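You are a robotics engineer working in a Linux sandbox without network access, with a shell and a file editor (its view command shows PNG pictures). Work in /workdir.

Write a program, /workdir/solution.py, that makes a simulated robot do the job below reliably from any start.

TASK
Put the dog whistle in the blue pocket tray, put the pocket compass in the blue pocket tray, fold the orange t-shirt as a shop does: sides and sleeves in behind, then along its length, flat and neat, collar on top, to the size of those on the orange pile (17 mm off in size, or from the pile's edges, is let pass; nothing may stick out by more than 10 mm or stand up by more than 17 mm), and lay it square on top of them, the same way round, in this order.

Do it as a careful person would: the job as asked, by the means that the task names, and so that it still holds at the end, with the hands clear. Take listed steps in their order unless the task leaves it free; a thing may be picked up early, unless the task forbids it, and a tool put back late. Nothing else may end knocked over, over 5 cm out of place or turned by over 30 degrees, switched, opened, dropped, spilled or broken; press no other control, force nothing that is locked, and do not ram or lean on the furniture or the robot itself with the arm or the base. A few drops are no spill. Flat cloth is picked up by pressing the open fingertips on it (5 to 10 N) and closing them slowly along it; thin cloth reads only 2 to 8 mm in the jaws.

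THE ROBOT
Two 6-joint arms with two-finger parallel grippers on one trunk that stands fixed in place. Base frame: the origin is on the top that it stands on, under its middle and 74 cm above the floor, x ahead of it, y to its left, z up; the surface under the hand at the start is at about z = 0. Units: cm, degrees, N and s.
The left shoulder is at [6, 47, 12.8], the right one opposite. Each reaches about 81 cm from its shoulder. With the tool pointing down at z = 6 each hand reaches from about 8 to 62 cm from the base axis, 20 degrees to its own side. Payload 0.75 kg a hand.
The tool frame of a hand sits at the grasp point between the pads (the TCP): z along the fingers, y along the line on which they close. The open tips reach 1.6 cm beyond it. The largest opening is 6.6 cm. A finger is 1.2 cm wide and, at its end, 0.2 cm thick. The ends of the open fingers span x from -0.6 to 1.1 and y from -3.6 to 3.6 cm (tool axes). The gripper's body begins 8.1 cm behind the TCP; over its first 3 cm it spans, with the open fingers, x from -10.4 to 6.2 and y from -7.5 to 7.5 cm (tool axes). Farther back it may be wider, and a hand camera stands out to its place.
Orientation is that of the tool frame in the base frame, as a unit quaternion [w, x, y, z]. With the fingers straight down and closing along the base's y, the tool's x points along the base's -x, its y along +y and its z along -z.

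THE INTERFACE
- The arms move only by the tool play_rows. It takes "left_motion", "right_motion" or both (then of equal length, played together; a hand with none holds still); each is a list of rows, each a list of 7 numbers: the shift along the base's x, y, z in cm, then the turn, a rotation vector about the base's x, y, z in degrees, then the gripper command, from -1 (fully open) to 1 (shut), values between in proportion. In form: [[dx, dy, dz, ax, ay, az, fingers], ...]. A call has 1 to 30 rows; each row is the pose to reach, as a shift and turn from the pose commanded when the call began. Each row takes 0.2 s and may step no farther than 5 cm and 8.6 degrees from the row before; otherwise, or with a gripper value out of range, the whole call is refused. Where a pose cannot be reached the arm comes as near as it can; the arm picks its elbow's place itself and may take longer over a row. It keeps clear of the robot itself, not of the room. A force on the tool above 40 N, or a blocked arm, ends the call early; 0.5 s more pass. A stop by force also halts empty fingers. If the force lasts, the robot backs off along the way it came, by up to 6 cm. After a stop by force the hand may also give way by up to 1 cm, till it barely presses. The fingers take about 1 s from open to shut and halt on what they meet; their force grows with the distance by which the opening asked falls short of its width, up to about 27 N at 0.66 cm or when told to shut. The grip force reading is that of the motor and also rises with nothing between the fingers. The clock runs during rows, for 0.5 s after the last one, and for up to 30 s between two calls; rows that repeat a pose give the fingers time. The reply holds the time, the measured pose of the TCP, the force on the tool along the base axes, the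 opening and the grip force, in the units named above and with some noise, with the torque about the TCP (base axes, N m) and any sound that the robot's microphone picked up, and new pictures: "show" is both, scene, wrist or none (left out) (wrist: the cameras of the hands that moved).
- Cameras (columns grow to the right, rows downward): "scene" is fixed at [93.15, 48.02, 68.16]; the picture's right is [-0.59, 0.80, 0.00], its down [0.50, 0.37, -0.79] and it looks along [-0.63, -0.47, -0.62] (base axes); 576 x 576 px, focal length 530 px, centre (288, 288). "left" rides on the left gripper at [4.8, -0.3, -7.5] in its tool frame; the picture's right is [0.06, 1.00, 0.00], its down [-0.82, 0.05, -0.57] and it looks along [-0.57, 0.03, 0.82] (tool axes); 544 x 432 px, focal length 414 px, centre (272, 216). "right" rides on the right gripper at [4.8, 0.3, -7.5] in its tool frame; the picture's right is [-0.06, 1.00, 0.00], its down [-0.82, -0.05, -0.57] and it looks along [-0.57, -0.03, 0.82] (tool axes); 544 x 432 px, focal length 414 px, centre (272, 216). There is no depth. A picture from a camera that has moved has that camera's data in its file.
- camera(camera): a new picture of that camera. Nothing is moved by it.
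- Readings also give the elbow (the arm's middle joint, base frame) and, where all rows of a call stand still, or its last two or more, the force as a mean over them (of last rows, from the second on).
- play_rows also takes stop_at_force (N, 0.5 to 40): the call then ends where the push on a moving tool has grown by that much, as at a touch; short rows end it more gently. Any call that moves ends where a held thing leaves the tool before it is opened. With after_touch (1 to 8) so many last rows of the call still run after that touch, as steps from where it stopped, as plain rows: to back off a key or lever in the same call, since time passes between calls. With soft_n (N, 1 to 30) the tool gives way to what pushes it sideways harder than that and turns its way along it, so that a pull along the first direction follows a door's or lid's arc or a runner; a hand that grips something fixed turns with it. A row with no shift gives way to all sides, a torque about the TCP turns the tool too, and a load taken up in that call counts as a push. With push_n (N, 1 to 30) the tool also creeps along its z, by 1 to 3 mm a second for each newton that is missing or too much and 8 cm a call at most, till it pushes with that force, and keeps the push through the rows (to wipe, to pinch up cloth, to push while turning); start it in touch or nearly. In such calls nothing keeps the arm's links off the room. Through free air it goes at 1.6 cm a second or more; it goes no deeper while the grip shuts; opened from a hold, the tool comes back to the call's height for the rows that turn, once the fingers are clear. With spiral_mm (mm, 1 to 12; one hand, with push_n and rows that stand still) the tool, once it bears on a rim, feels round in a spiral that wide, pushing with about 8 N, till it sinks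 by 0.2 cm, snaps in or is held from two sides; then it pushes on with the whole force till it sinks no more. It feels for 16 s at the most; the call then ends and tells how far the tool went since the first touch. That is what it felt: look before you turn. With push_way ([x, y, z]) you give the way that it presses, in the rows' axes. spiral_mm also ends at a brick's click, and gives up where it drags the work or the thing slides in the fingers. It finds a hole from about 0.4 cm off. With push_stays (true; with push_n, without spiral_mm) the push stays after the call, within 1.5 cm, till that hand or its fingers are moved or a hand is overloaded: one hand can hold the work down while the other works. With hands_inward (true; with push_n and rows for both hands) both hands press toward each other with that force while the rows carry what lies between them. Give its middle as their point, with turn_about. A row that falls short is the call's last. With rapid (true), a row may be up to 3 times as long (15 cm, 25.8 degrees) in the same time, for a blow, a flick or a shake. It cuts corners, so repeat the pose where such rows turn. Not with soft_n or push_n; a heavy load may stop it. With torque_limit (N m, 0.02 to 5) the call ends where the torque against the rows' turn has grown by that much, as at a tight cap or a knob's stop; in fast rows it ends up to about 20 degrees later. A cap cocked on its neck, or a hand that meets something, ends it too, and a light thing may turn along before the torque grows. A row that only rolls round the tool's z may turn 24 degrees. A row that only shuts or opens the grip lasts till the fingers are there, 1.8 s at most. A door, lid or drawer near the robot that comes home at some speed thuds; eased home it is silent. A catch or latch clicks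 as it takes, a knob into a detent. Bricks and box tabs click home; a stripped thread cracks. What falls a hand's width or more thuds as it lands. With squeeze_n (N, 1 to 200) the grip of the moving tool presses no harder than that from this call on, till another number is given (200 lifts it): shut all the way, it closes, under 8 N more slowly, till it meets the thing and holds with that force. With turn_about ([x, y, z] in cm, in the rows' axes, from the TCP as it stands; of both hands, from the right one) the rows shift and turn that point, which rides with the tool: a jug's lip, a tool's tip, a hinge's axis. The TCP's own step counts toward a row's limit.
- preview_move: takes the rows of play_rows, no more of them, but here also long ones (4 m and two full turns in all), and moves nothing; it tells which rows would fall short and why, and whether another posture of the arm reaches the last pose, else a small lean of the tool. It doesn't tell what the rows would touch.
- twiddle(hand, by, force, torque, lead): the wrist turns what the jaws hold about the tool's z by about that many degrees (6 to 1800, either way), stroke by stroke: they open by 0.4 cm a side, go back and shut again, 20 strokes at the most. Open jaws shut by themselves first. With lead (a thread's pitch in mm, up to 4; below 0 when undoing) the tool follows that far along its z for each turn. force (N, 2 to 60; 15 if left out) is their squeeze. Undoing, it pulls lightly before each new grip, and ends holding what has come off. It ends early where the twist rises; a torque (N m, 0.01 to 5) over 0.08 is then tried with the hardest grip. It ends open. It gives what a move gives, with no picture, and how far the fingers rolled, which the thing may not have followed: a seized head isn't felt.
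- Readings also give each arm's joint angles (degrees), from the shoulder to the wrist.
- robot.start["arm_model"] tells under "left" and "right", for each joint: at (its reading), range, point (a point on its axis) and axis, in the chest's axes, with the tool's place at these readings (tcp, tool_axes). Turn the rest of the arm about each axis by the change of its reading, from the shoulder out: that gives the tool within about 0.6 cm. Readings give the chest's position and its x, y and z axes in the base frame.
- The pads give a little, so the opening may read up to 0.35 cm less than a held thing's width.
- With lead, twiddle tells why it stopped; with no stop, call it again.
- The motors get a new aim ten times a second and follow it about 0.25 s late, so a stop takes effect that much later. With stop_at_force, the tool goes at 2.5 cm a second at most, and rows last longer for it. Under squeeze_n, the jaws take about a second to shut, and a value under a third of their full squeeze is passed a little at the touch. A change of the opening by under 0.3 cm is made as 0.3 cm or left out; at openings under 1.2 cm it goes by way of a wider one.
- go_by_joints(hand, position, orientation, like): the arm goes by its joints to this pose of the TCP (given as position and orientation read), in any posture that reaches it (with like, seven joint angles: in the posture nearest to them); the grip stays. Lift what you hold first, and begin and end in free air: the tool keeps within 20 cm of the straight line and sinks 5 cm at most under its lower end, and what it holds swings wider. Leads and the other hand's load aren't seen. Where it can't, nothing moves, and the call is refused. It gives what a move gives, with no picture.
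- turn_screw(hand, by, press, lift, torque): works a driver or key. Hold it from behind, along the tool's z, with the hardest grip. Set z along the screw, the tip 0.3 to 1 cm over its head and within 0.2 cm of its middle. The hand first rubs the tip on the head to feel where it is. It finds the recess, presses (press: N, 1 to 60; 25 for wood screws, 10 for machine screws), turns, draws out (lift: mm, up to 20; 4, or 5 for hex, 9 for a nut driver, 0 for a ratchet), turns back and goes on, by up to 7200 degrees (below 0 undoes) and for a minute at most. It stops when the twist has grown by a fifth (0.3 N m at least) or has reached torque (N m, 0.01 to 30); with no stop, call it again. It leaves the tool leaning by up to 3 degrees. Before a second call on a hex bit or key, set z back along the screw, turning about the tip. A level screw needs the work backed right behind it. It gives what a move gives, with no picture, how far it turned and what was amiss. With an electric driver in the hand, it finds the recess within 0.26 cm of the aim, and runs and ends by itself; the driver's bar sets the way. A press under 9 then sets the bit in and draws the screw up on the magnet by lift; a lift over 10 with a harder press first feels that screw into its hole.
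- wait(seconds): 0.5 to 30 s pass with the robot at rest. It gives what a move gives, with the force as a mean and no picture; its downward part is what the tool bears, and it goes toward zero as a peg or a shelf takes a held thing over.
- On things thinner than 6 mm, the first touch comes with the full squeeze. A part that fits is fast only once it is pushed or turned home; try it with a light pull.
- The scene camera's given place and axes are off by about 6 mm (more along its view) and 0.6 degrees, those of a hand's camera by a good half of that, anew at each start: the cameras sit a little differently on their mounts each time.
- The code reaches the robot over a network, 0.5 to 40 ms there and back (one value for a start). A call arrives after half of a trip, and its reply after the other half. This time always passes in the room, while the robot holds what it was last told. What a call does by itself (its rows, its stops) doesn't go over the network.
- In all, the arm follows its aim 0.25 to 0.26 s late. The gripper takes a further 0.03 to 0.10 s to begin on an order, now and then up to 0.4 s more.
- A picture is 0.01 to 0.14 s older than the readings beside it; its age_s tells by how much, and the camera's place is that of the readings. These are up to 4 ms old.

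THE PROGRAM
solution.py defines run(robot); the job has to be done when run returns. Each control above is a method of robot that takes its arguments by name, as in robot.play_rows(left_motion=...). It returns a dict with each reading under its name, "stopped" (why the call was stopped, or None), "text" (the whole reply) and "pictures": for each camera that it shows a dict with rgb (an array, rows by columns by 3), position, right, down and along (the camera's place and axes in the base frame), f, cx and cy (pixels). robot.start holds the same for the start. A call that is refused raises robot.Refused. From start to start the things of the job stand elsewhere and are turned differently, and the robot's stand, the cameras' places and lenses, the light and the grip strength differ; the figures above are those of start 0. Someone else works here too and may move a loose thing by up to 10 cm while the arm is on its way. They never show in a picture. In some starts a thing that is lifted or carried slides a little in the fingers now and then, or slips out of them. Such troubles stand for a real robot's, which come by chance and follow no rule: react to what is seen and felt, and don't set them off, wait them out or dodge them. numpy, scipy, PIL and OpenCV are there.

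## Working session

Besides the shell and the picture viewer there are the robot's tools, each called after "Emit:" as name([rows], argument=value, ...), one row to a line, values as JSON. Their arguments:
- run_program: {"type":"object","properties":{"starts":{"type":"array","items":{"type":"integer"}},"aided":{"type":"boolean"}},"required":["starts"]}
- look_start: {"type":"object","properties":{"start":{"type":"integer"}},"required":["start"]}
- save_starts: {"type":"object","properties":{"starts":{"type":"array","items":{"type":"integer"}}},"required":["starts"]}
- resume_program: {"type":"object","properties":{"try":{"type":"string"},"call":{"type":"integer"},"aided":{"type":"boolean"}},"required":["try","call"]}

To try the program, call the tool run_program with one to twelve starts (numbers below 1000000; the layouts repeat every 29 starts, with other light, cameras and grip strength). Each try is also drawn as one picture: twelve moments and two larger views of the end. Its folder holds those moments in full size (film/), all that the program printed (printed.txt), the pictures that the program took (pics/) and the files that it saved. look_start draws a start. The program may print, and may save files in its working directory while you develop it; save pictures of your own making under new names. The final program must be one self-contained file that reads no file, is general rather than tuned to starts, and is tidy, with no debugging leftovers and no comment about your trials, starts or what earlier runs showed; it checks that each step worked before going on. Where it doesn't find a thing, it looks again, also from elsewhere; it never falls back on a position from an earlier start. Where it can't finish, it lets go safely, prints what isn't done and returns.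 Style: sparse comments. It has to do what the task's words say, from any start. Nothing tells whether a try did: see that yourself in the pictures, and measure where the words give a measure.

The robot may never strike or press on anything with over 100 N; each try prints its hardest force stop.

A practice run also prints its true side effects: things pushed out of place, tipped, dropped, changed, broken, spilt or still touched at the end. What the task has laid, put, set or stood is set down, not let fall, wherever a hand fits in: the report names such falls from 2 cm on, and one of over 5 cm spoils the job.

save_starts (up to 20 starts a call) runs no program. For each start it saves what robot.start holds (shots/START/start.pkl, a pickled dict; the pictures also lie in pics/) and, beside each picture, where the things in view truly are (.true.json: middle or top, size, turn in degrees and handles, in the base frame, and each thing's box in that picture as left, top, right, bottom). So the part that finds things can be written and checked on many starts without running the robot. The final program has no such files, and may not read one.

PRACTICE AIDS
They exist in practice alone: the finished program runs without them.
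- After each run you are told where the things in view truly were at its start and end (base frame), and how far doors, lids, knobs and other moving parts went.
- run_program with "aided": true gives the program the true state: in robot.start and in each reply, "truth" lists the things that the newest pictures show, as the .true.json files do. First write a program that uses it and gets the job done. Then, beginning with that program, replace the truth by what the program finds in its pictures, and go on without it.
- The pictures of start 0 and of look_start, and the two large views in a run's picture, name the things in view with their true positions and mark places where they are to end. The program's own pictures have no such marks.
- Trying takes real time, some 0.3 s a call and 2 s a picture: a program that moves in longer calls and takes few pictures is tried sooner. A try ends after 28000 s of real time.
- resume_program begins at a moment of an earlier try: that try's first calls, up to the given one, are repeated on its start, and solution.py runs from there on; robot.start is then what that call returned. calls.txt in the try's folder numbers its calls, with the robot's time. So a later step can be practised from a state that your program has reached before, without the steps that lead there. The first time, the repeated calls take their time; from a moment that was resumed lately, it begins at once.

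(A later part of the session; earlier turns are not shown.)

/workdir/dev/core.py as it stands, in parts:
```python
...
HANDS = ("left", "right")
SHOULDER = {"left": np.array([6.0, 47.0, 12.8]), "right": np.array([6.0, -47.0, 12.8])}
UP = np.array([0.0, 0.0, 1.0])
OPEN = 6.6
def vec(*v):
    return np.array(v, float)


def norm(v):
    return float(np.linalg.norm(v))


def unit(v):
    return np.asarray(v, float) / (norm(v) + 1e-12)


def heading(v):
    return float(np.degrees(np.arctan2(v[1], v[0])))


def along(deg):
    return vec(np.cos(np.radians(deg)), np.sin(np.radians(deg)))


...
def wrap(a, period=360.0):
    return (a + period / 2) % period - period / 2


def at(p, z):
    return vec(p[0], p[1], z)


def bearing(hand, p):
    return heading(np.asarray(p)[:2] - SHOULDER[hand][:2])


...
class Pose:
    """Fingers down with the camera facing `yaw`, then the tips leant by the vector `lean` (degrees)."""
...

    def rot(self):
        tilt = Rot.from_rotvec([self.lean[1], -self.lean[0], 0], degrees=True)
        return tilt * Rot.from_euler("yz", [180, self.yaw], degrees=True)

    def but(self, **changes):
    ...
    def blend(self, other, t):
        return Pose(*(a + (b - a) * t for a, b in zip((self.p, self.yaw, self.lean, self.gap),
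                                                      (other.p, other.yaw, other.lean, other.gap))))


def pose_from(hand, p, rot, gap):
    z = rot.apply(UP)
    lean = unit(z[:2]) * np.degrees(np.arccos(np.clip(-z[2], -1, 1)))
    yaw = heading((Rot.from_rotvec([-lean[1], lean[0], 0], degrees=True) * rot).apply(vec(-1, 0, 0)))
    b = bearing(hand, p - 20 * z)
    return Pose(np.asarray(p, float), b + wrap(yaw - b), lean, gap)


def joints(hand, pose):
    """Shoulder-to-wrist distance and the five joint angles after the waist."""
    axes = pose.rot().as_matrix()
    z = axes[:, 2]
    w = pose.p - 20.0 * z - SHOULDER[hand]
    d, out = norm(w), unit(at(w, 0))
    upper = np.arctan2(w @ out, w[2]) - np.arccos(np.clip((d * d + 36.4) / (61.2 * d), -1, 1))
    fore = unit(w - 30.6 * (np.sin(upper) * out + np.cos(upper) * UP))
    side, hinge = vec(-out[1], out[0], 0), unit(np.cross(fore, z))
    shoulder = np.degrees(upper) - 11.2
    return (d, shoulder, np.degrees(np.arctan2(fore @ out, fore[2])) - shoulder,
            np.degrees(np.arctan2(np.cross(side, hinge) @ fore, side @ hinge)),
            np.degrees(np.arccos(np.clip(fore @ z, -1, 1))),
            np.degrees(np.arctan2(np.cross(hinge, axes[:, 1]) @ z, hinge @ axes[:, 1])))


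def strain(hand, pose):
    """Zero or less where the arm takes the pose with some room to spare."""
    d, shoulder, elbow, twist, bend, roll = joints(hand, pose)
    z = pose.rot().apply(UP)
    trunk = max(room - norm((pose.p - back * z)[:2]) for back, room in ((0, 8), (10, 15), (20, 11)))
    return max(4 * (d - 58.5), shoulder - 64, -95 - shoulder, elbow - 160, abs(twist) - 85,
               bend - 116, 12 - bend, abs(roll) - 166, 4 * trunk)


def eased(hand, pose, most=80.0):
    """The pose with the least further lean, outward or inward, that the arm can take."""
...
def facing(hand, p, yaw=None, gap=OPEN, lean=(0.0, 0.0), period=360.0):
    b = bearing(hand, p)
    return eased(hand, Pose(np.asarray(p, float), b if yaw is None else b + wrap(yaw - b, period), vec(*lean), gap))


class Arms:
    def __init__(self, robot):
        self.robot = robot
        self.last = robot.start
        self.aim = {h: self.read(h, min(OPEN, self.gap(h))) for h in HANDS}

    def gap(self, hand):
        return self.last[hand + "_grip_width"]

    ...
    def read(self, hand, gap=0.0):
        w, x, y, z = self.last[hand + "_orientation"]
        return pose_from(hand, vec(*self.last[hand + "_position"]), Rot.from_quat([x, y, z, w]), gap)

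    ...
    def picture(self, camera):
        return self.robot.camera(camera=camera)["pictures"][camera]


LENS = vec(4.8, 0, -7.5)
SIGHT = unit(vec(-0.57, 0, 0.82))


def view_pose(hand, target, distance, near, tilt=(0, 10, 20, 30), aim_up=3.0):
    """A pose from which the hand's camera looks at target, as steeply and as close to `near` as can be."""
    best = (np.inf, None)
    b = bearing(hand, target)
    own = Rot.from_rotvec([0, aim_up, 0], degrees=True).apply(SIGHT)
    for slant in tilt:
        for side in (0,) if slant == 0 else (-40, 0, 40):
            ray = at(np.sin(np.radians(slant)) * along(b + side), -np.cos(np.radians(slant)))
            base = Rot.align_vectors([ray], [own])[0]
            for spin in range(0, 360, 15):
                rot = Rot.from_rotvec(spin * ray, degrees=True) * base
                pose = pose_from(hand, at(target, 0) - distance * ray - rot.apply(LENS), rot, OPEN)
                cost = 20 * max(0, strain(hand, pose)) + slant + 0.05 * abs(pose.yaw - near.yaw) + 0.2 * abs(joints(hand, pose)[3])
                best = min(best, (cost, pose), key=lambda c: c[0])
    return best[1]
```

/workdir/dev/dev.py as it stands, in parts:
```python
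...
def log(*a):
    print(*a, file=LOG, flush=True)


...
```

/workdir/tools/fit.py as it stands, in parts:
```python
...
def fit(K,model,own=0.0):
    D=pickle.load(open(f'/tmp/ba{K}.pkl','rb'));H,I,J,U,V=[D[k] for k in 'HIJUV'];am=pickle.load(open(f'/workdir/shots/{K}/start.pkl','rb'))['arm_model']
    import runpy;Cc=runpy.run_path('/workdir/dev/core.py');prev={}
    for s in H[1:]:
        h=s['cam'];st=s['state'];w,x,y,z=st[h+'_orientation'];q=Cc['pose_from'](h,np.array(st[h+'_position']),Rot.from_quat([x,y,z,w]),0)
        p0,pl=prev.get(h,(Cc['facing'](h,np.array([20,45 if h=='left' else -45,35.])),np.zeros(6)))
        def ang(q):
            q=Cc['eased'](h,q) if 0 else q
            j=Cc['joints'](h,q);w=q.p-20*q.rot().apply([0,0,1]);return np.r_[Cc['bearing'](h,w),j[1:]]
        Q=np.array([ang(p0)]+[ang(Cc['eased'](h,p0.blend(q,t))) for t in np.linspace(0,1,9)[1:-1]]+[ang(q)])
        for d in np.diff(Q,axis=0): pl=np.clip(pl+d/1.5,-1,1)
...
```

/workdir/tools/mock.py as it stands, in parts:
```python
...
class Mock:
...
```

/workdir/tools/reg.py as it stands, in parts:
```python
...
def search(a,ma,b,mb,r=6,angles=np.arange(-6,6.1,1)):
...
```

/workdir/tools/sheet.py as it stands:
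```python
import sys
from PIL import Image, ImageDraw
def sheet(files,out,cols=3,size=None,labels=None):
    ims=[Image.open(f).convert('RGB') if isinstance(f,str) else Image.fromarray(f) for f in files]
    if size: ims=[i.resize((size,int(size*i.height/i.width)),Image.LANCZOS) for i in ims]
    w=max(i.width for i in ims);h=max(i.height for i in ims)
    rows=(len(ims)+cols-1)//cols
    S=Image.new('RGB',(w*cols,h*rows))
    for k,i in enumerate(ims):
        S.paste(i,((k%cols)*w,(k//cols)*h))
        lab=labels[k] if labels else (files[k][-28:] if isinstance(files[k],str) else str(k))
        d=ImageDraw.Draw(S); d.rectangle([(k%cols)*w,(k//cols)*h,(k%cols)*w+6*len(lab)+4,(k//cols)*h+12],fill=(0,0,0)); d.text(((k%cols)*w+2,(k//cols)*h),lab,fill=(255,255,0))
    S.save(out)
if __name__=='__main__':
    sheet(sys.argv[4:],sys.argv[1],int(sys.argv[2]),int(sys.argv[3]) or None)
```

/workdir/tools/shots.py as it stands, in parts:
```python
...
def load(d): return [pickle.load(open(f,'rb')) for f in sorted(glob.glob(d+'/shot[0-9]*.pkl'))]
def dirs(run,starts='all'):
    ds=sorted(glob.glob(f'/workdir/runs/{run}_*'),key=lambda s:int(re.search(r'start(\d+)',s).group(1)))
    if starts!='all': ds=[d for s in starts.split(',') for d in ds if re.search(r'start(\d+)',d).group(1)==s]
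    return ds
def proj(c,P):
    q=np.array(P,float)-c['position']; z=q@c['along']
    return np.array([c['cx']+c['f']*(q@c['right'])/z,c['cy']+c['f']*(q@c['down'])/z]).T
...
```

```bash
cd /workdir
python3 - <<'EOF'
s=open('/workdir/dev/core.py').read()
a=s.index('def joints(hand'); b=s.index('def strain(')
s=s[:a]+'''def skeleton(hand, p, z):
    """Elbow, wrist, the shoulder's and elbow's axis, the forearm's direction and the wrist's hinge."""
    w = p - 20.0 * z - SHOULDER[hand]
    d, out = norm(w), unit(at(w, 0))
    upper = np.arctan2(w @ out, w[2]) - np.arccos(np.clip((d * d + 36.4) / (61.2 * d), -1, 1))
    elbow = 30.6 * (np.sin(upper) * out + np.cos(upper) * UP)
    fore = unit(w - elbow)
    return elbow, w, vec(-out[1], out[0], 0), fore, unit(cross(fore, z))


def joints(hand, pose):
    """Shoulder-to-wrist distance and the five joint angles after the waist."""
    _, y, z = pose.axes().T
    elbow, w, side, fore, hinge = skeleton(hand, pose.p, z)
    out = cross(side, UP)
    shoulder = angle(elbow @ out, elbow[2]) - 11.2
    return (norm(w), shoulder, angle(fore @ out, fore[2]) - shoulder, angle(cross(side, hinge) @ fore, side @ hinge),
            angle(norm(cross(fore, z)), fore @ z), angle(cross(hinge, y) @ z, hinge @ y))


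def bent(hand, p, axes, offsets):
    """Turn the six joints on by `offsets` from the posture that has the tool at p; gives the turn and the new p."""
    elbow, wrist, side, fore, hinge = skeleton(hand, p, axes[:, 2])
    total, p = np.eye(3), p - SHOULDER[hand]
    for axis, pivot, by in zip((axes[:, 2], hinge, fore, side, side, UP), (wrist, wrist, wrist, elbow, 0, 0), offsets[::-1]):
        step = turned(axis * by)
        total, p = step @ total, pivot + step @ (p - pivot)
    return total, p + SHOULDER[hand]


'''+s[b:]
s=s.replace('''def heading(v):
    return float(np.degrees(np.arctan2(v[1], v[0])))
''','''def cross(a, b):
    return vec(a[1] * b[2] - a[2] * b[1], a[2] * b[0] - a[0] * b[2], a[0] * b[1] - a[1] * b[0])


def angle(y, x):
    return float(np.degrees(np.arctan2(y, x)))


def heading(v):
    return angle(v[1], v[0])


def turned(rotvec):
    return cv2.Rodrigues(np.radians(np.asarray(rotvec, float)))[0]


def turn_of(matrix):
    return np.degrees(cv2.Rodrigues(matrix)[0].ravel())
''')
s=s.replace('''    def rot(self):
        tilt = Rot.from_rotvec([self.lean[1], -self.lean[0], 0], degrees=True)
        return tilt * Rot.from_euler("yz", [180, self.yaw], degrees=True)
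''','''    def axes(self):
        return turned((self.lean[1], -self.lean[0], 0)) @ turned((0, 0, self.yaw)) * (-1, 1, -1)
''')
a=s.index('def pose_from('); b=s.index('def skeleton(')
s=s[:a]+'''def pose_from(hand, p, axes, gap):
    z = axes[:, 2]
    lean = unit(z[:2]) * angle(norm(z[:2]), -z[2])
    yaw = heading(turned((-lean[1], lean[0], 0)) @ -axes[:, 0])
    b = bearing(hand, p - 20 * z)
    return Pose(np.asarray(p, float), b + wrap(yaw - b), lean, gap)


'''+s[b:]
s=s.replace("z = pose.rot().apply(UP)","z = pose.axes()[:, 2]")
s=s[:s.index('class Arms:')]
s+='''LENS = vec(4.8, 0, -7.5)
SIGHT = unit(vec(-0.53, 0, 0.85))


def view_pose(hand, target, distance, near, slants=(0, 10, 20, 30)):
    """A pose from which the hand's camera looks at target, as steeply and as close to `near` as can be."""
    best = (np.inf, None)
    b = bearing(hand, target)
    for slant in slants:
        for side in (0,) if slant == 0 else (-40, 0, 40):
            ray = at(np.sin(np.radians(slant)) * along(b + side), -np.cos(np.radians(slant)))
            base = turned(unit(cross(SIGHT, ray)) * angle(norm(cross(SIGHT, ray)), SIGHT @ ray))
            for spin in range(0, 360, 15):
                axes = turned(spin * ray) @ base
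                pose = pose_from(hand, at(target, 0) - distance * ray - axes @ LENS, axes, OPEN)
                cost = 20 * max(0, strain(hand, pose)) + slant + 0.05 * abs(pose.yaw - near.yaw) + 0.2 * abs(joints(hand, pose)[3])
                best = min(best, (cost, pose), key=lambda c: c[0])
    return best[1]


def tool_reading(reply, hand):
    w, x, y, z = reply[hand + "_orientation"]
    return vec(*reply[hand + "_position"]), Rot.from_quat([x, y, z, w]).as_matrix()

'''
open('/workdir/dev/core.py','w').write(s)
EOF
cat > dev/cal.py <<'EOF'

CELL = 0.25
CORNER = vec(-10, -75)
GRID = CORNER + CELL * np.stack(np.mgrid[:320, :600], -1)


def blur(image, sigma):
    return cv2.GaussianBlur(np.asarray(image, np.float32), (0, 0), sigma)


def disc(radius):
    return cv2.getStructuringElement(cv2.MORPH_ELLIPSE, (2 * radius + 1,) * 2)


def grown(mask, by):
    return (cv2.dilate if by > 0 else cv2.erode)(mask.astype(np.uint8), disc(abs(by))) > 0


@dataclass(frozen=True)
class Camera:
    p: np.ndarray
    axes: np.ndarray
    f: float
    centre: np.ndarray

    def pixel(self, points, z=None):
        if z is not None:
            points = np.concatenate([points, np.full(np.shape(points)[:-1] + (1,), z)], -1)
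        q = (points - self.p) @ self.axes
        return self.centre + self.f * q[..., :2] / np.maximum(q[..., 2:], 1e-3)

    def ground(self, pixels, z=0.0):
        ray = (np.asarray(pixels) - self.centre) / self.f @ self.axes[:, :2].T + self.axes[:, 2]
        return self.p[:2] + ray[..., :2] * (z - self.p[2]) / np.minimum(ray[..., 2:], -1e-3)

    def plan(self, image, z=0.0):
        """The image laid on the table's grid, as if all in it were at height z."""
        u = np.clip(self.pixel(GRID, z), -9, 9999).astype(np.float32)
        return cv2.remap(np.asarray(image, np.float32), u[..., 0], u[..., 1], cv2.INTER_LINEAR)


class Shot:
    def __init__(self, name, reply):
        pic = reply["pictures"][name]
        self.name, self.rgb = name, np.asarray(pic["rgb"])
        self.given = Camera(vec(*pic["position"]), np.array([pic["right"], pic["down"], pic["along"]], float).T,
                            pic["f"], vec(pic["cx"], pic["cy"]) - 0.5)
        self.tool = tool_reading(reply, name) if name in HANDS else None
        light = np.log(blur(self.rgb, 1.2) + 4)
        self.grey = light.mean(-1)
        self.tint = light[..., ::2] - light[..., 1:2]
        spot = self.given.ground(np.stack(np.mgrid[:self.rgb.shape[0], :self.rgb.shape[1]][::-1], -1))
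        likely = (np.abs(spot - (25, 0)) < (25, 50)).all(-1) & (np.abs(self.tint).max(-1) < 0.3) & (self.grey > 4.1)
        if likely.sum() > 500:
            self.tint -= np.median(self.tint[likely], 0)
        self.grey -= np.median(self.grey[likely]) if likely.sum() > 500 else 5.0

    def bare(self):
        smooth = np.hypot(*np.gradient(blur(self.grey, 1.5))) < 0.012
        return grown((np.linalg.norm(self.tint, axis=-1) < 0.06) & (np.abs(self.grey) < 0.35) & smooth, -3)


class Calibration:
    """Joint offsets and camera mounts, found by making the table's grain agree between pictures."""
    SLOT = {"scene": slice(0, 6), "left": slice(6, 18), "right": slice(18, 30)}
    SPREAD = vec(*[0.5] * 6, *[1, 0.5, 0.5, 3, 1.5, 2.5, 0.22, 0.22, 0.22, 0.25, 0.25, 0.25] * 2)

    def __init__(self):
        self.errors = np.zeros(30)
        self.doubt = np.diag(self.SPREAD ** 2)

    def offsets(self, hand):
        return self.errors[self.SLOT[hand]][:6]

    def camera(self, shot, errors=None):
        e, cam = (self.errors if errors is None else errors)[self.SLOT[shot.name]], shot.given
        if shot.tool is None:
            return replace(cam, p=cam.p + e[:3], axes=turned(e[3:]) @ cam.axes)
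        p, axes = shot.tool
        turn, tip = bent(shot.name, p, axes, e[:6])
        return replace(cam, p=tip + turn @ (cam.p - p + axes @ e[6:9]), axes=turn @ turned(axes @ e[9:]) @ cam.axes)

    def grain(self, shot):
        cam = self.camera(shot)
        mask = (cam.plan(shot.bare()) > 0.99).astype(np.float32)
        grey = cam.plan(blur(shot.grey, max(0.3, 0.4 * CELL * cam.f / cam.p[2]))) * mask
        fine, coarse = (blur(grey, s / CELL) / (blur(mask, s / CELL) + 1e-6) for s in (0.35, 1.5))
        mask = grown(mask, -3).astype(np.float32)
        band = (fine - coarse) * mask
        spread = np.sqrt(blur(band ** 2, 3 / CELL) / (blur(mask, 3 / CELL) + 1e-6))
        return np.clip(band / (spread + 5e-4), -2.5, 2.5), mask

    @staticmethod
    def matches(first, second, half, reach):
        (a, mask_a), (b, mask_b) = first, second
        shared = cv2.blur(mask_a * mask_b, (2 * half + 1,) * 2)
        edge, found = half + reach, []
        for i, j in edge + (half + 4) * np.argwhere(shared[edge:-edge:half + 4, edge:-edge:half + 4] > 0.65):
            near, far = np.s_[i - half:i + half + 1, j - half:j + half + 1], np.s_[i - edge:i + edge + 1, j - edge:j + edge + 1]
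            both, power_a, power_b = (cv2.matchTemplate(big, small, cv2.TM_CCORR) for big, small in (
                (b[far], a[near]), (mask_b[far], a[near] ** 2), (b[far] ** 2, mask_a[near])))
            score = both / np.sqrt(np.maximum(power_a * power_b, (1.2 * half) ** 4))
            p, q = np.unravel_index(score.argmax(), score.shape)
            if score[p, q] > 0.5 and 0 < min(p, q) and max(p, q) < 2 * reach:
                peak = [0.5 * (s[0] - s[2]) / (s[0] - 2 * s[1] + s[2]) for s in (score[p - 1:p + 2, q], score[p, q - 1:q + 2])]
                found.append((GRID[i, j], GRID[i, j] + CELL * (vec(p, q) - reach + peak)))
        return np.array(found)

    def fit(self, shots):
        for half, reach, scales in ((22, 24, (4, 2, 1)), (20, 14, (1, 0.5)), (16, 6, (0.4, 0.2)), (16, 3, (0.2, 0.15))):
            cams, grains = [self.camera(s) for s in shots], [self.grain(s) for s in shots]
            pairs = [(i, j, self.matches(grains[i], grains[j], half, reach)) for i in range(len(shots)) for j in range(i)]
            pairs = [(i, j, cams[i].pixel(m[:, 0], 0), cams[j].pixel(m[:, 1], 0)) for i, j, m in pairs if len(m)]
            if not pairs:
                return

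            def misfit(errors):
                now = [self.camera(s, errors) for s in shots]
                return np.vstack([now[i].ground(u) - now[j].ground(v) for i, j, u, v in pairs])

            for scale in np.repeat(scales, 2):
                off = misfit(self.errors)
                weight = np.repeat(1 / (1.5 * scale * (1 + (off ** 2).sum(1) / (2 * scale) ** 2)), 2)
                slope = np.stack([(misfit(self.errors + d) - off).ravel() * weight for d in 1e-3 * np.eye(30)], 1) * 1e3
                self.doubt = np.linalg.inv(slope.T @ slope + np.diag(self.SPREAD ** -2))
                self.errors = self.errors - self.doubt @ (slope.T @ (off.ravel() * weight) + self.errors / self.SPREAD ** 2)

    def tip_doubt(self, hand):
        pose = facing(hand, vec(32, 0.2 * SHOULDER[hand][1], 1))
        slope = np.stack([bent(hand, pose.p, pose.axes(), d)[1] - pose.p for d in np.eye(6)], 1)
        return np.sqrt(np.trace(slope @ self.doubt[self.SLOT[hand], self.SLOT[hand]][:6, :6] @ slope.T))

EOF
cat > /tmp/t1.py <<'EOF'
import sys,time,pickle; sys.path.insert(0,'/workdir/tools')
exec(open('/workdir/dev/core.py').read()+open('/workdir/dev/cal.py').read())
from shots import load,dirs
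np.set_printoptions(precision=2,suppress=True,linewidth=170)
for K in ('10','5'):
  S=load(dirs('006',K)[0])
  L=[s for s in S if s['cam']=='left'];R=[s for s in S if s['cam']=='right']
  for o in (0,7,14):
    sub=[S[0]]+L[o:o+6]+R[o:o+6]
    t=time.process_time();sh=[Shot(s['cam'],{**s['state'],'pictures':{s['cam']:s['pic']}}) for s in sub]
    C=Calibration();C.fit(sh)
    tips=[]
    for h in HANDS:
        q=facing(h,vec(32,0,1));tips.append(bent(h,q.p,q.axes(),C.offsets(h))[1]-q.p)
    print(K,o,round(time.process_time()-t,1),'L',C.errors[6:12],'R',C.errors[18:24],'tip',*tips,np.round([C.tip_doubt(h) for h in HANDS],2))
EOF
OMP_NUM_THREADS=1 python3 /tmp/t1.py
```

```text
10 0 17.2 L [ 0.2   0.09 -0.29 -2.98 -1.34  0.44] R [ 0.9   0.3   0.53 -4.65  0.38 -2.39] tip [-0.4  -0.91  0.09] [ 0.41 -0.72 -0.49] [0.15 0.16]
10 7 22.3 L [ 0.31 -0.11 -0.34 -3.09 -1.08  0.36] R [ 1.08  0.65 -0.38 -4.84  1.03 -2.27] tip [-0.35 -0.86  0.31] [ 0.41 -0.52 -0.35] [0.15 0.15]
10 14 27.1 L [ 0.38  0.2  -0.31 -2.94 -1.33  0.45] R [ 0.68  0.68  0.34 -4.54  0.11 -2.44] tip [-0.24 -0.82 -0.  ] [ 0.61 -0.7  -0.74] [0.13 0.13]
5 0 20.8 L [ 0.3   0.6  -0.77  0.55  0.07  1.95] R [-1.94  0.34 -1.89  4.53  0.44 -2.32] tip [ 0.53  0.01 -0.18] [0.66 0.51 0.69] [0.21 0.15]
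5 7 24.5 L [ 0.13 -0.1  -0.49  0.11  0.34  2.05] R [-1.04 -0.67  0.54  4.2  -1.43 -1.77] tip [ 0.21 -0.05  0.34] [-0.17  0.54  0.41] [0.13 0.11]
5 14 20.8 L [-0.86  0.13  0.24  0.11 -1.55  1.68] R [-2.07 -0.59 -0.44  4.66  1.01 -1.96] tip [-0.49 -0.72 -0.23] [ 0.35 -0.16  0.84] [0.19 0.19]
```

```bash
cd /workdir && grep -v shirt runs/006_start28/log.txt | cut -c1-190; python3 -c "
import pickle;T=pickle.load(open('runs/006_start28/trace.pkl','rb'));print(T[3]['text'])"
```

```text
 t=1.2 r=2 n=3  r p=[ 24.3 -29.4  24.2] e=[0.3 0.6 0.2] F=[5.8 7.  5.1] w=6.6
   shot 0 scene 
 t=3.2 r=8 n=7  l p=[40.6  9.6  9.8] e=[-0.6  0.3  0.3] F=[-11.4  11.3  -1.8] w=4.02
   shot 1 left above
 t=4.5 r=41 n=4  l p=[40.9  9.3  1.9] e=[-0.2  0.   1. ] F=[ 1.5 -2.7 10.1] w=4.04
 t=6.1 r=71 n=2 push l p=[41.   9.3  1.9] e=[-0.2 -0.   1.1] F=[ 7.2 -8.7 10.6] w=0.24
 t=12.7 r=124 n=30  l p=[31.9 39.9  7.6] e=[-0.1 -0.1 -0.4] F=[10.  -2.6 -1.3] w=0.22
 t=13.4 r=128 n=1  l p=[32.  43.9  6.2] e=[-0.  -0.1  0.2] F=[ 3.5 -0.6  2.9] w=0.22
 t=15.6 r=140 n=8  r p=[ 39.3 -13.5  45.8] e=[ 0.   0.  -0.2] F=[-10.7  -8.  -18.5] w=6.6
   shot 2 right survey
   shot 3 scene survey
 t=17.4 r=152 n=6  r p=[34.8 -2.2  9.4] e=[-0.1 -0.4 -0.1] F=[-10.2 -18.6  -4.1] w=4.02
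   shot 4 right above
 t=18.8 r=161 n=4  r p=[34.9 -2.   1.6] e=[ 0.  -0.2  0.7] F=[ 4.   5.7 11.6] w=3.98
 t=21.1 r=172 n=2 push r p=[35.2 -2.   1.6] e=[ 0.3 -0.2  0.7] F=[-0.6 -2.9 12.1] w=0.18
 t=24.5 r=195 n=14  l p=[58.1 40.3 33.5] e=[ 0.1 -0.2 -0.5] F=[-16.8   1.3 -11.2] w=0.22 | r p=[57.9 -7.8 30.7] e=[-0.1  0.7 -3.3] F=[-8.  -3.6 -8.3] w=0.18
   shot 5 scene hang
 t=28.9 r=236 n=17  l p=[21.9 40.8 11.9] e=[-0.1  0.3 -0.6] F=[ 1.6 -0.7 -6.9] w=3.04 | r p=[21.6 -8.8 10.2] e=[-0.4 -0.3 -2.3] F=[-0.4 -3.4 -7.3] w=2.98
 t=30.1 r=238 n=3  r p=[ 23.8 -29.2  23.2] e=[-0.2  0.8 -0.8] F=[5.7 6.9 5.6] w=6.56
 t=31.9 r=241 n=5  l p=[27.9 22.9 52.3] e=[0.2 0.  0. ] F=[ -3.2   6.7 -16.1] w=6.56
   shot 6 left survey
   shot 7 scene survey
 t=35.5 r=247 n=12  l p=[23.2 39.3  9.8] e=[0.  0.1 0.3] F=[-1.2 -0.1  5.7] w=3.88 | r p=[52.2  7.4  7.9] e=[-0.4 -0.3 -1.6] F=[-17.7 -20.9  -1.7] w=3.88
   shot 8 right above
   shot 9 left above
 t=36.9 r=256 n=4  l p=[23.7 39.   1.9] e=[ 0.5 -0.2  1. ] F=[-6.2  1.3 31.2] w=3.86 | r p=[52.7  8.1  2.4] e=[0.1 0.4 1.5] F=[-1.  -2.2 14.4] w=3.86
 t=38.6 r=275 n=2 push l p=[23.6 39.1  2. ] e=[ 0.5 -0.2  1.1] F=[-0.2 -1.  10. ] w=0.68 | r p=[52.1  8.4  2.2] e=[-0.4  0.8  1.3] F=[10.  12.5 12.4] w=0.26
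 t=42.9 r=318 n=18  l p=[58.3 31.4 39.9] e=[ 0.3 -0.1 -2.1] F=[11.5 -4.4 10.3] w=0.6 | r p=[58.  -8.  39.1] e=[-0.  -0.5 -2.9] F=[-16.7 -10.  -10.1] w=0.24
   shot 10 scene hang
 t=47.8 r=362 n=19  l p=[15.4 32.1 11.4] e=[-0.6  0.6 -1.1] F=[ 1.7 -1.5 -5.9] w=3.02 | r p=[15.9 -8.8  9.2] e=[-0.1 -1.2 -3.3] F=[-0.5 -1.9 -6.8] w=3.04
 t=48.9 r=367 n=3  r p=[ 24.  -30.1  22. ] e=[-0.  -0.1 -2. ] F=[6.7 4.8 2.9] w=6.6
 t=50.6 r=370 n=5  l p=[15.9 16.2 48.9] e=[-0.3  0.5 -1. ] F=[-0.3  5.7 -9.8] w=6.6
   shot 11 left survey
   shot 12 scene survey
clock: 6.1
left_position: [40.97, 9.33, 1.95]
left_orientation: [-0.008, 0.902, 0.432, -0.01]
left_force: [7.2, -8.7, 10.6]
left_mean force: [3.72, -4.88, 11.97]
left_wrist_torque: [0.19, 0.03, 0.0]
left_grip_width: 0.24
left_grip_force: 28.5
left_joint angles: [46.8, 39.4, 0.0, 70.7, 0.9, 71.1, -82.4]
left_elbow: [22.21, 29.8, 32.2]
right_position: [24.16, -29.73, 24.11]
right_orientation: [-0.005, -0.37, 0.929, 0.004]
right_force: [4.4, 4.7, 1.5]
right_mean force: [4.43, 5.51, 1.87]
right_wrist_torque: [0.07, -0.24, -0.05]
right_grip_width: 6.6
right_grip_force: 0.0
right_joint angles: [43.0, -20.2, 0.0, 108.2, 0.7, 92.5, -0.4]
right_elbow: [2.5, -50.31, 43.0]
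left joints allow a turn about the tool's z of: [90.0, -250.0]
chest position: [0.0, 0.01, 12.79]
chest axes: [[1.0, 0.0, 0.0002], [0.0, 1.0, 0.0], [-0.0002, 0.0, 1.0]]
```

```bash
cd /workdir && cp solution.py /tmp/old_e4.py && cat > /tmp/t2.py <<'EOF'
import sys,os,pickle,runpy,numpy as np,io,contextlib
sys.path.insert(0,'/workdir/tools')
from mock import Mock
np.set_printoptions(precision=2,suppress=True,linewidth=170)
N={};exec(open('/workdir/dev/core.py').read(),N)
for K in (5,10,16):
    os.makedirs(f'/tmp/m/start{K}',exist_ok=True);os.chdir(f'/tmp/m/start{K}')
    with contextlib.redirect_stdout(io.StringIO()):
        G=runpy.run_path('/tmp/old_e4.py');G['run'](Mock(K,G))
    cmd=pickle.load(open('trace.pkl','rb'));T=pickle.load(open(f'/workdir/runs/006_start{K}/trace.pkl','rb'))
    def ang(h,p,A):
        q=N['pose_from'](h,p,A,0);j=N['joints'](h,q);return np.r_[N['bearing'](h,p-20*A[:,2]),j[1:]]
    for h in('left','right'):
        rows=[];prev=None
        for c,t in zip(cmd,T):
            qc=ang(h,*N['tool_reading'](c,h));p,A=N['tool_reading'](t,h);qr=ang(h,p,A)
            el,w,side,fore,hinge=N['skeleton'](h,p,A[:,2]);pp=p-N['SHOULDER'][h]
            F=np.array(t[h+'_force']);M=np.array(t[h+'_wrist_torque'])
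            tau=[a@(np.cross((pp-o)/100,F)+M) for a,o in zip((N['UP'],side,side,fore,hinge,A[:,2]),(0,0,el,w,w,w))]
            if prev is not None and abs(qc-prev).max()>1: rows.append((qr-qc,tau,qc-prev))
            prev=qc
        E,TAU,D=map(np.array,zip(*rows))
        print(K,h)
        out=[]
        for j in range(6):
            a=np.linalg.lstsq(np.c_[TAU[:,j],np.ones(len(E))],E[:,j],rcond=None)[0];r=(E[:,j]-a[0]*TAU[:,j]-a[1]).std()
            s=np.tanh(D[:,j]/3);b=np.linalg.lstsq(np.c_[s,np.ones(len(E))],E[:,j],rcond=None)[0];r2=(E[:,j]-b[0]*s-b[1]).std()
            out.append([E[:,j].std(),*a,r,*b,r2])
        print(np.array(out).T)
EOF
python3 /tmp/t2.py
```

```text
5 left
[[ 0.5  1.3  1.7  0.8  1.2  0.5]
 [-0.8 -0.2  0.1 -0.1  0.1  3.6]
 [ 0.   1.2 -0.7 -0.2  0.9  0.2]
 [ 0.4  1.3  1.7  0.8  1.2  0.5]
 [-0.1 -1.  -0.1 -0.   0.5 -0.3]
 [-0.   0.8 -0.6 -0.2  1.   0.2]
 [ 0.5  0.9  1.7  0.8  1.1  0.4]]
5 right
[[ 0.6  1.8  2.8  1.1  2.1  0.7]
 [ 0.6 -0.1 -0.  -1.5  0.1 12. ]
 [-0.1  1.4 -2.   0.3  2.  -0.2]
 [ 0.5  1.8  2.8  1.   2.1  0.6]
 [-0.2 -1.4  0.2 -0.3  0.4 -0.4]
 [-0.1  1.1 -2.   0.3  2.1 -0.3]
 [ 0.5  1.2  2.8  1.   2.   0.6]]
10 left
[[ 0.6  1.6  2.6  1.   1.8  0.5]
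 [ 0.7  0.3 -0.1  0.3  0.3  4.2]
 [-0.   0.4 -0.8 -0.2  0.9  0.1]
 [ 0.5  1.5  2.6  1.   1.7  0.5]
 [-0.2 -1.2  0.9 -0.6  0.2 -0.1]
 [ 0.   0.7 -1.1 -0.2  1.2  0.1]
 [ 0.5  1.2  2.5  0.9  1.8  0.5]]
10 right
[[ 0.6  2.   3.2  1.1  2.1  0.6]
 [ 0.4 -0.4  0.2 -0.6 -0.  10.5]
 [-0.1  2.1 -2.4  0.2  1.9 -0.1]
 [ 0.5  1.9  3.1  1.1  2.1  0.5]
 [-0.1 -1.7 -0.6 -0.9  0.5 -0.3]
 [-0.1  1.3 -1.8  0.2  1.9 -0.1]
 [ 0.5  1.2  3.2  1.   2.1  0.5]]
16 left
[[ 0.6  1.7  2.   0.8  1.5  0.6]
 [-0.   0.2  0.1 -0.3 -0.1  3.2]
 [ 0.1  0.5 -1.  -0.2  1.1  0.2]
 [ 0.6  1.6  1.9  0.8  1.5  0.6]
 [-0.  -1.1 -0.3  0.2 -0.1 -0.3]
 [ 0.1  0.7 -0.7 -0.1  1.1  0.2]
 [ 0.6  1.2  2.   0.8  1.5  0.5]]
16 right
[[ 0.6  1.8  2.4  1.   1.7  0.6]
 [ 0.3 -0.1 -0.  -1.7  0.2  4.5]
 [-0.2  1.4 -2.2  0.4  2.4 -0.2]
 [ 0.6  1.8  2.4  1.   1.6  0.6]
 [-0.2 -1.6  0.3  0.   0.1 -0.3]
 [-0.1  1.1 -2.2  0.4  2.5 -0.2]
 [ 0.6  0.9  2.4  1.   1.7  0.6]]
```

```bash
cd /workdir && cat > /tmp/t3.py <<'EOF'
import sys,os,pickle,re,numpy as np
np.set_printoptions(precision=2,suppress=True,linewidth=170)
exec(open('/workdir/dev/core.py').read())
for K in (5,10,16):
    T=pickle.load(open(f'/workdir/runs/006_start{K}/trace.pkl','rb'))
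    Ls=[l for l in open(f'/workdir/runs/006_start{K}/log.txt') if l.startswith(' t=')]
    def ang(h,q):
        j=joints(h,q);return np.r_[bearing(h,q.p-20*q.axes()[:,2]),j[1:]]
    for h in HANDS:
        X=[];Y=[];prev=None;pl=np.zeros(6)
        for l,t in zip(Ls,T):
            if f' {h[0]} p=' not in l: continue
            e=np.array(re.search(r'e=\[(.*?)\]',l).group(1).split(),float)
            q=pose_from(h,*tool_reading(t,h),0)
            if prev is not None:
                Q=np.array([ang(h,prev)]+[ang(h,eased(h,prev.blend(q,s))) for s in np.linspace(0,1,9)[1:-1]]+[ang(h,q)])
                for d in np.diff(Q,axis=0): pl=np.clip(pl+d/1.0,-1,1)
                J=np.stack([bent(h,q.p,q.axes(),d)[1]-q.p for d in np.eye(6)],1)[:,:5]
                X.append(np.c_[J*pl[:5],J[:,1:3],np.eye(3)]);Y.append(e)
            prev=q
        X=np.vstack(X);Y=np.hstack(Y);a=np.linalg.solve(X.T@X+.02*np.eye(10),X.T@Y)
        print(K,h,'fric',a[:5],'sag',a[5:7],'off',a[7:],'std',Y.reshape(-1,3).std(0),(Y-X@a).reshape(-1,3).std(0))
EOF
python3 /tmp/t3.py
```

```text
5 left fric [-0.21 -0.82 -0.38 -0.   -0.02] sag [ 1.38 -0.03] off [-0.18  0.23  0.66] std [0.28 0.35 0.58] [0.17 0.15 0.22]
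5 right fric [-0.25 -0.72 -0.17 -0.06  0.08] sag [ 1.9  -0.94] off [-0.28 -0.45  0.85] std [0.2  0.35 0.68] [0.17 0.22 0.43]
10 left fric [-0.22 -0.78 -0.17 -0.02  0.18] sag [1.35 0.36] off [-0.2   0.12  0.82] std [0.2  0.33 0.66] [0.2  0.24 0.42]
10 right fric [-0.19 -1.08 -0.83 -0.14  0.09] sag [ 1.76 -0.53] off [-0.12 -0.26  1.  ] std [0.28 0.44 0.69] [0.2  0.18 0.33]
16 left fric [-0.19 -0.84 -0.6  -0.15  0.08] sag [1.54 0.06] off [-0.2   0.14  0.83] std [0.3  0.46 0.66] [0.21 0.14 0.31]
16 right fric [-0.21 -1.13 -0.61 -0.32 -0.21] sag [ 1.34 -0.05] off [-0.2  -0.21  1.02] std [0.25 0.42 0.76] [0.19 0.22 0.28]
```

```bash
cd /workdir && ls runs/005_start1 | head -40; cat > /tmp/t4.py <<'EOF'
import sys,json,glob,pickle,numpy as np,cv2
sys.path.insert(0,'/workdir/tools')
from sheet import sheet
from shots import load,dirs
ims=[]
for K in range(29):
    d=pickle.load(open(f'/workdir/shots/{K}/start.pkl','rb'))
    for cam in('right','left'):
        for t in json.load(open(f'/workdir/shots/{K}/pics/000_{cam}.true.json'))['things']:
            if t['name'] in('dog whistle','pocket compass') and 'box' in t:
                l,tp,r,b=t['box'];cx,cy=(l+r)//2,(tp+b)//2
                if 60<cx<484 and 60<cy<372: ims.append(cv2.resize(np.ascontiguousarray(d['pictures'][cam]['rgb'][cy-60:cy+60,cx-60:cx+60]),(180,180)))
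print(len(ims));sheet(ims[:27],'/workdir/view/a.png',9)
EOF
python3 /tmp/t4.py
```

```text
calls.txt
film
film.png
pics
printed.txt
shots.pkl
solution.py
41
```

View /workdir/view/a.png

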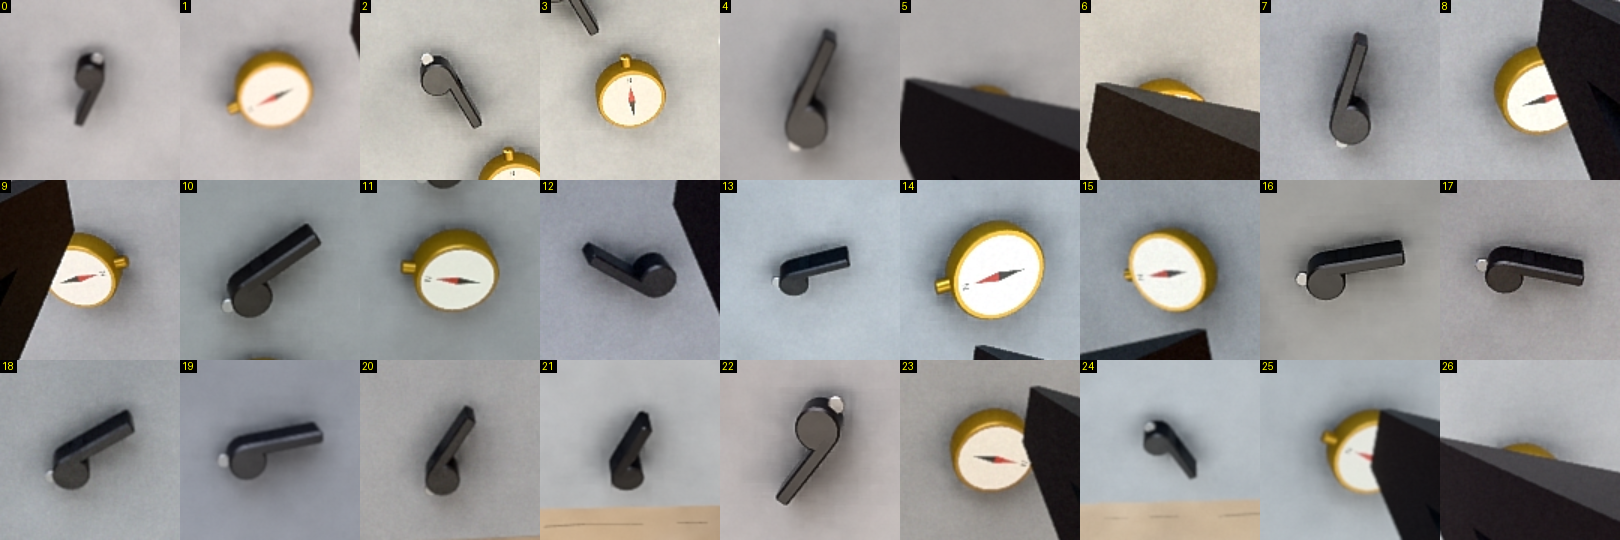

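```bash
cd /workdir
cat > /tmp/t5.py <<'EOF'
import sys,time,pickle; sys.path.insert(0,'/workdir/tools')
exec(open('/workdir/dev/core.py').read()+open('/workdir/dev/cal.py').read())
from shots import load,dirs
from sheet import sheet
ims=[]
for K,idx in (('1',6),('28',11),('18',11),('3',6)):
    S=load(dirs('006',K)[0]);s=S[idx]
    sub=[S[0]]+[x for x in S if x['cam']=='left']
    sh=[Shot(x['cam'],{**x['state'],'pictures':{x['cam']:x['pic']}}) for x in sub]
    C=Calibration();C.fit(sh)
    t=Shot(s['cam'],{**s['state'],'pictures':{s['cam']:s['pic']}});cam=C.camera(t)
    G=np.stack(np.meshgrid(np.arange(65,5,-.1),np.arange(45,-15,-.1),indexing='ij'),-1)
    u=cam.pixel(G,.4).astype(np.float32);im=cv2.remap(t.rgb,u[...,0],u[...,1],cv2.INTER_CUBIC)
    for k in range(0,600,50): im[k,::3]=0;im[::3,k]=0
    T=[x for x in s['truth'] if x['name']=='orange t-shirt'][0];print(K,T['own_corners'],T['neck'])
    for p in T['own_corners']+[T['neck']]: cv2.circle(im,(int((45-p[1])*10),int((65-p[0])*10)),3,(0,0,255),-1)
    ims.append(im)
sheet(ims,'/workdir/view/a.png',2)
EOF
OMP_NUM_THREADS=1 python3 /tmp/t5.py; python3 - <<'EOF'
import json
for K in range(0,29,2):
    T=[t for t in json.load(open(f'/workdir/shots/{K}/pics/000_scene.true.json'))['things'] if t['name'].startswith('folded')]
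    print(K,[(t['centre'],t['yaw']) for t in T])
EOF
```

```text
1 [[22.1, -8.3, 0.3], [41.4, 15.5, 1.6], [21.8, 40.2, 3.0], [49.7, 6.9, 0.4]] [40.1, 31.6, 0.2]
28 [[49.8, 0.1, 0.2], [44.5, 31.4, 1.3], [15.6, 33.5, 0.9], [17.9, -11.1, 1.8]] [27.6, 13.1, 0.7]
18 [[12.4, -3.4, 1.4], [41.0, -9.9, 0.9], [40.8, 16.4, 0.1], [16.3, 24.6, 2.0]] [36.2, 33.0, 0.4]
3 [[21.2, -9.3, 0.8], [39.7, 13.8, 1.6], [22.1, 39.7, 2.3], [49.0, 5.9, 0.2]] [39.5, 30.5, 0.2]
0 [([24.2, -27.4, 3.1], 77.0), ([23.3, -27.3, 1.0], 75.0)]
2 [([29.3, -32.2, 3.1], 74.0), ([28.3, -32.3, 1.0], 72.0)]
4 [([30.5, -39.7, 3.1], 66.0), ([29.6, -40.1, 1.0], 63.0)]
6 [([23.9, -28.1, 3.1], 70.0), ([23.0, -28.4, 1.0], 68.0)]
8 [([30.8, -31.4, 3.1], 74.0), ([29.9, -31.4, 1.0], 72.0)]
10 [([24.0, -28.4, 3.1], 79.0), ([23.0, -28.2, 1.0], 76.0)]
12 [([15.2, -27.9, 3.1], 66.0), ([14.3, -28.3, 1.0], 63.0)]
14 [([16.5, -22.5, 3.1], 73.0), ([15.5, -22.7, 1.0], 71.0)]
16 [([22.0, -25.6, 3.1], 86.0), ([21.0, -25.5, 1.0], 83.0)]
18 [([30.7, -37.2, 3.1], 102.0), ([29.7, -38.4, 1.0], 99.0)]
20 [([21.0, -23.0, 3.1], 76.0), ([20.0, -23.0, 1.0], 74.0)]
22 [([30.1, -26.9, 3.1], 103.0), ([29.0, -28.1, 1.0], 100.0)]
24 [([31.5, -52.4, 3.1], 87.0), ([30.5, -52.4, 1.0], 84.0)]
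26 [([28.7, -23.6, 3.1], 87.0), ([27.7, -23.7, 1.0], 85.0)]
28 [([31.2, -45.0, 3.1], 88.0), ([30.2, -45.1, 1.0], 86.0)]
```

View /workdir/view/a.png

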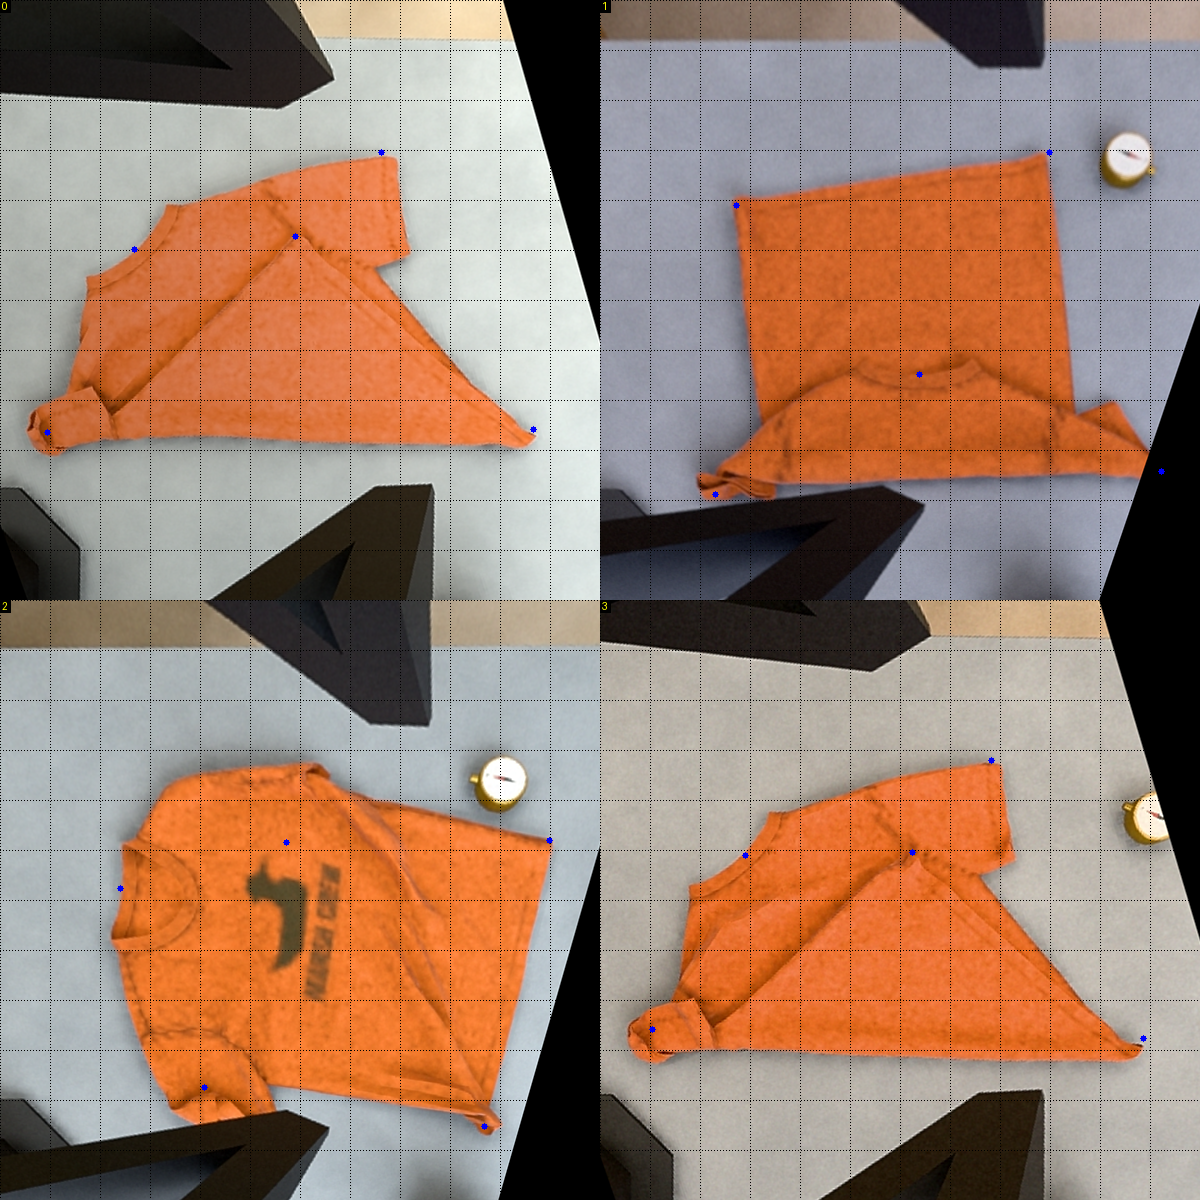

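```bash
cd /workdir
cat > /tmp/t6.py <<'EOF'
import sys,time,pickle,json; sys.path.insert(0,'/workdir/tools')
exec(open('/workdir/dev/core.py').read()+open('/workdir/dev/cal.py').read())
np.set_printoptions(precision=2,suppress=True,linewidth=170)
R={k:[] for k in('orange','brass','face','blue','whistle','finger','floor')}
for K in range(29):
    d=pickle.load(open(f'/workdir/shots/{K}/start.pkl','rb'))
    for cam in('right','left','scene'):
        s=Shot(cam,d);F=np.dstack([s.tint,s.grey])
        if cam!='scene': R['finger'].append(np.percentile(F[330:,:40].reshape(-1,3),90,0));R['finger'].append(np.percentile(F[200:300,-110:-60].reshape(-1,3),50,0))
        for t in json.load(open(f'/workdir/shots/{K}/pics/000_{cam}.true.json'))['things']:
            if 'box' not in t: continue
            l,tp,r,b=t['box'];f=F[tp:b,l:r].reshape(-1,3)
            if len(f)<200: continue
            if t['name']=='orange t-shirt' and (f[:,0]>.4).any(): R['orange']+=list(np.percentile(f[f[:,0]>.4],[10,50,90],0))
            if t['name']=='pocket compass' and cam!='scene' and (f[:,1]<-.5).sum()>50: R['brass'].append(np.median(f[f[:,1]<-.5],0));R['face'].append(np.median(f[f[:,2]>np.percentile(f[:,2],80)],0))
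            if t['name']=='pocket tray' and (f[:,1]>.25).any(): R['blue'].append(np.median(f[f[:,1]>.25],0))
            if t['name']=='dog whistle' and cam!='scene' and (f[:,2]<-.4).sum()>30: R['whistle'].append(np.percentile(f[f[:,2]<-.4],70,0))
for k,v in R.items():
    if v: print(k,len(v),*np.percentile(v,[2,50,98],0))
EOF
OMP_NUM_THREADS=1 python3 /tmp/t6.py
```

```text
orange 174 [ 0.55 -1.73 -1.4 ] [ 0.72 -0.98 -0.61] [ 0.85 -0.4  -0.29]
brass 30 [ 0.2  -1.61 -2.06] [ 0.24 -1.05 -0.87] [ 0.41 -0.62 -0.46]
face 30 [-0.   -0.08 -0.61] [ 0.02 -0.06  0.29] [ 0.06 -0.01  0.44]
blue 49 [-0.84  0.34 -2.33] [-0.62  0.63 -0.98] [-0.05  0.67 -0.66]
whistle 27 [-0.   -0.04 -1.08] [ 0.04  0.02 -0.83] [ 0.14  0.16 -0.61]
finger 116 [-0.13 -0.25 -2.31] [ 0.17  0.09 -1.92] [0.45 0.41 0.06]
```

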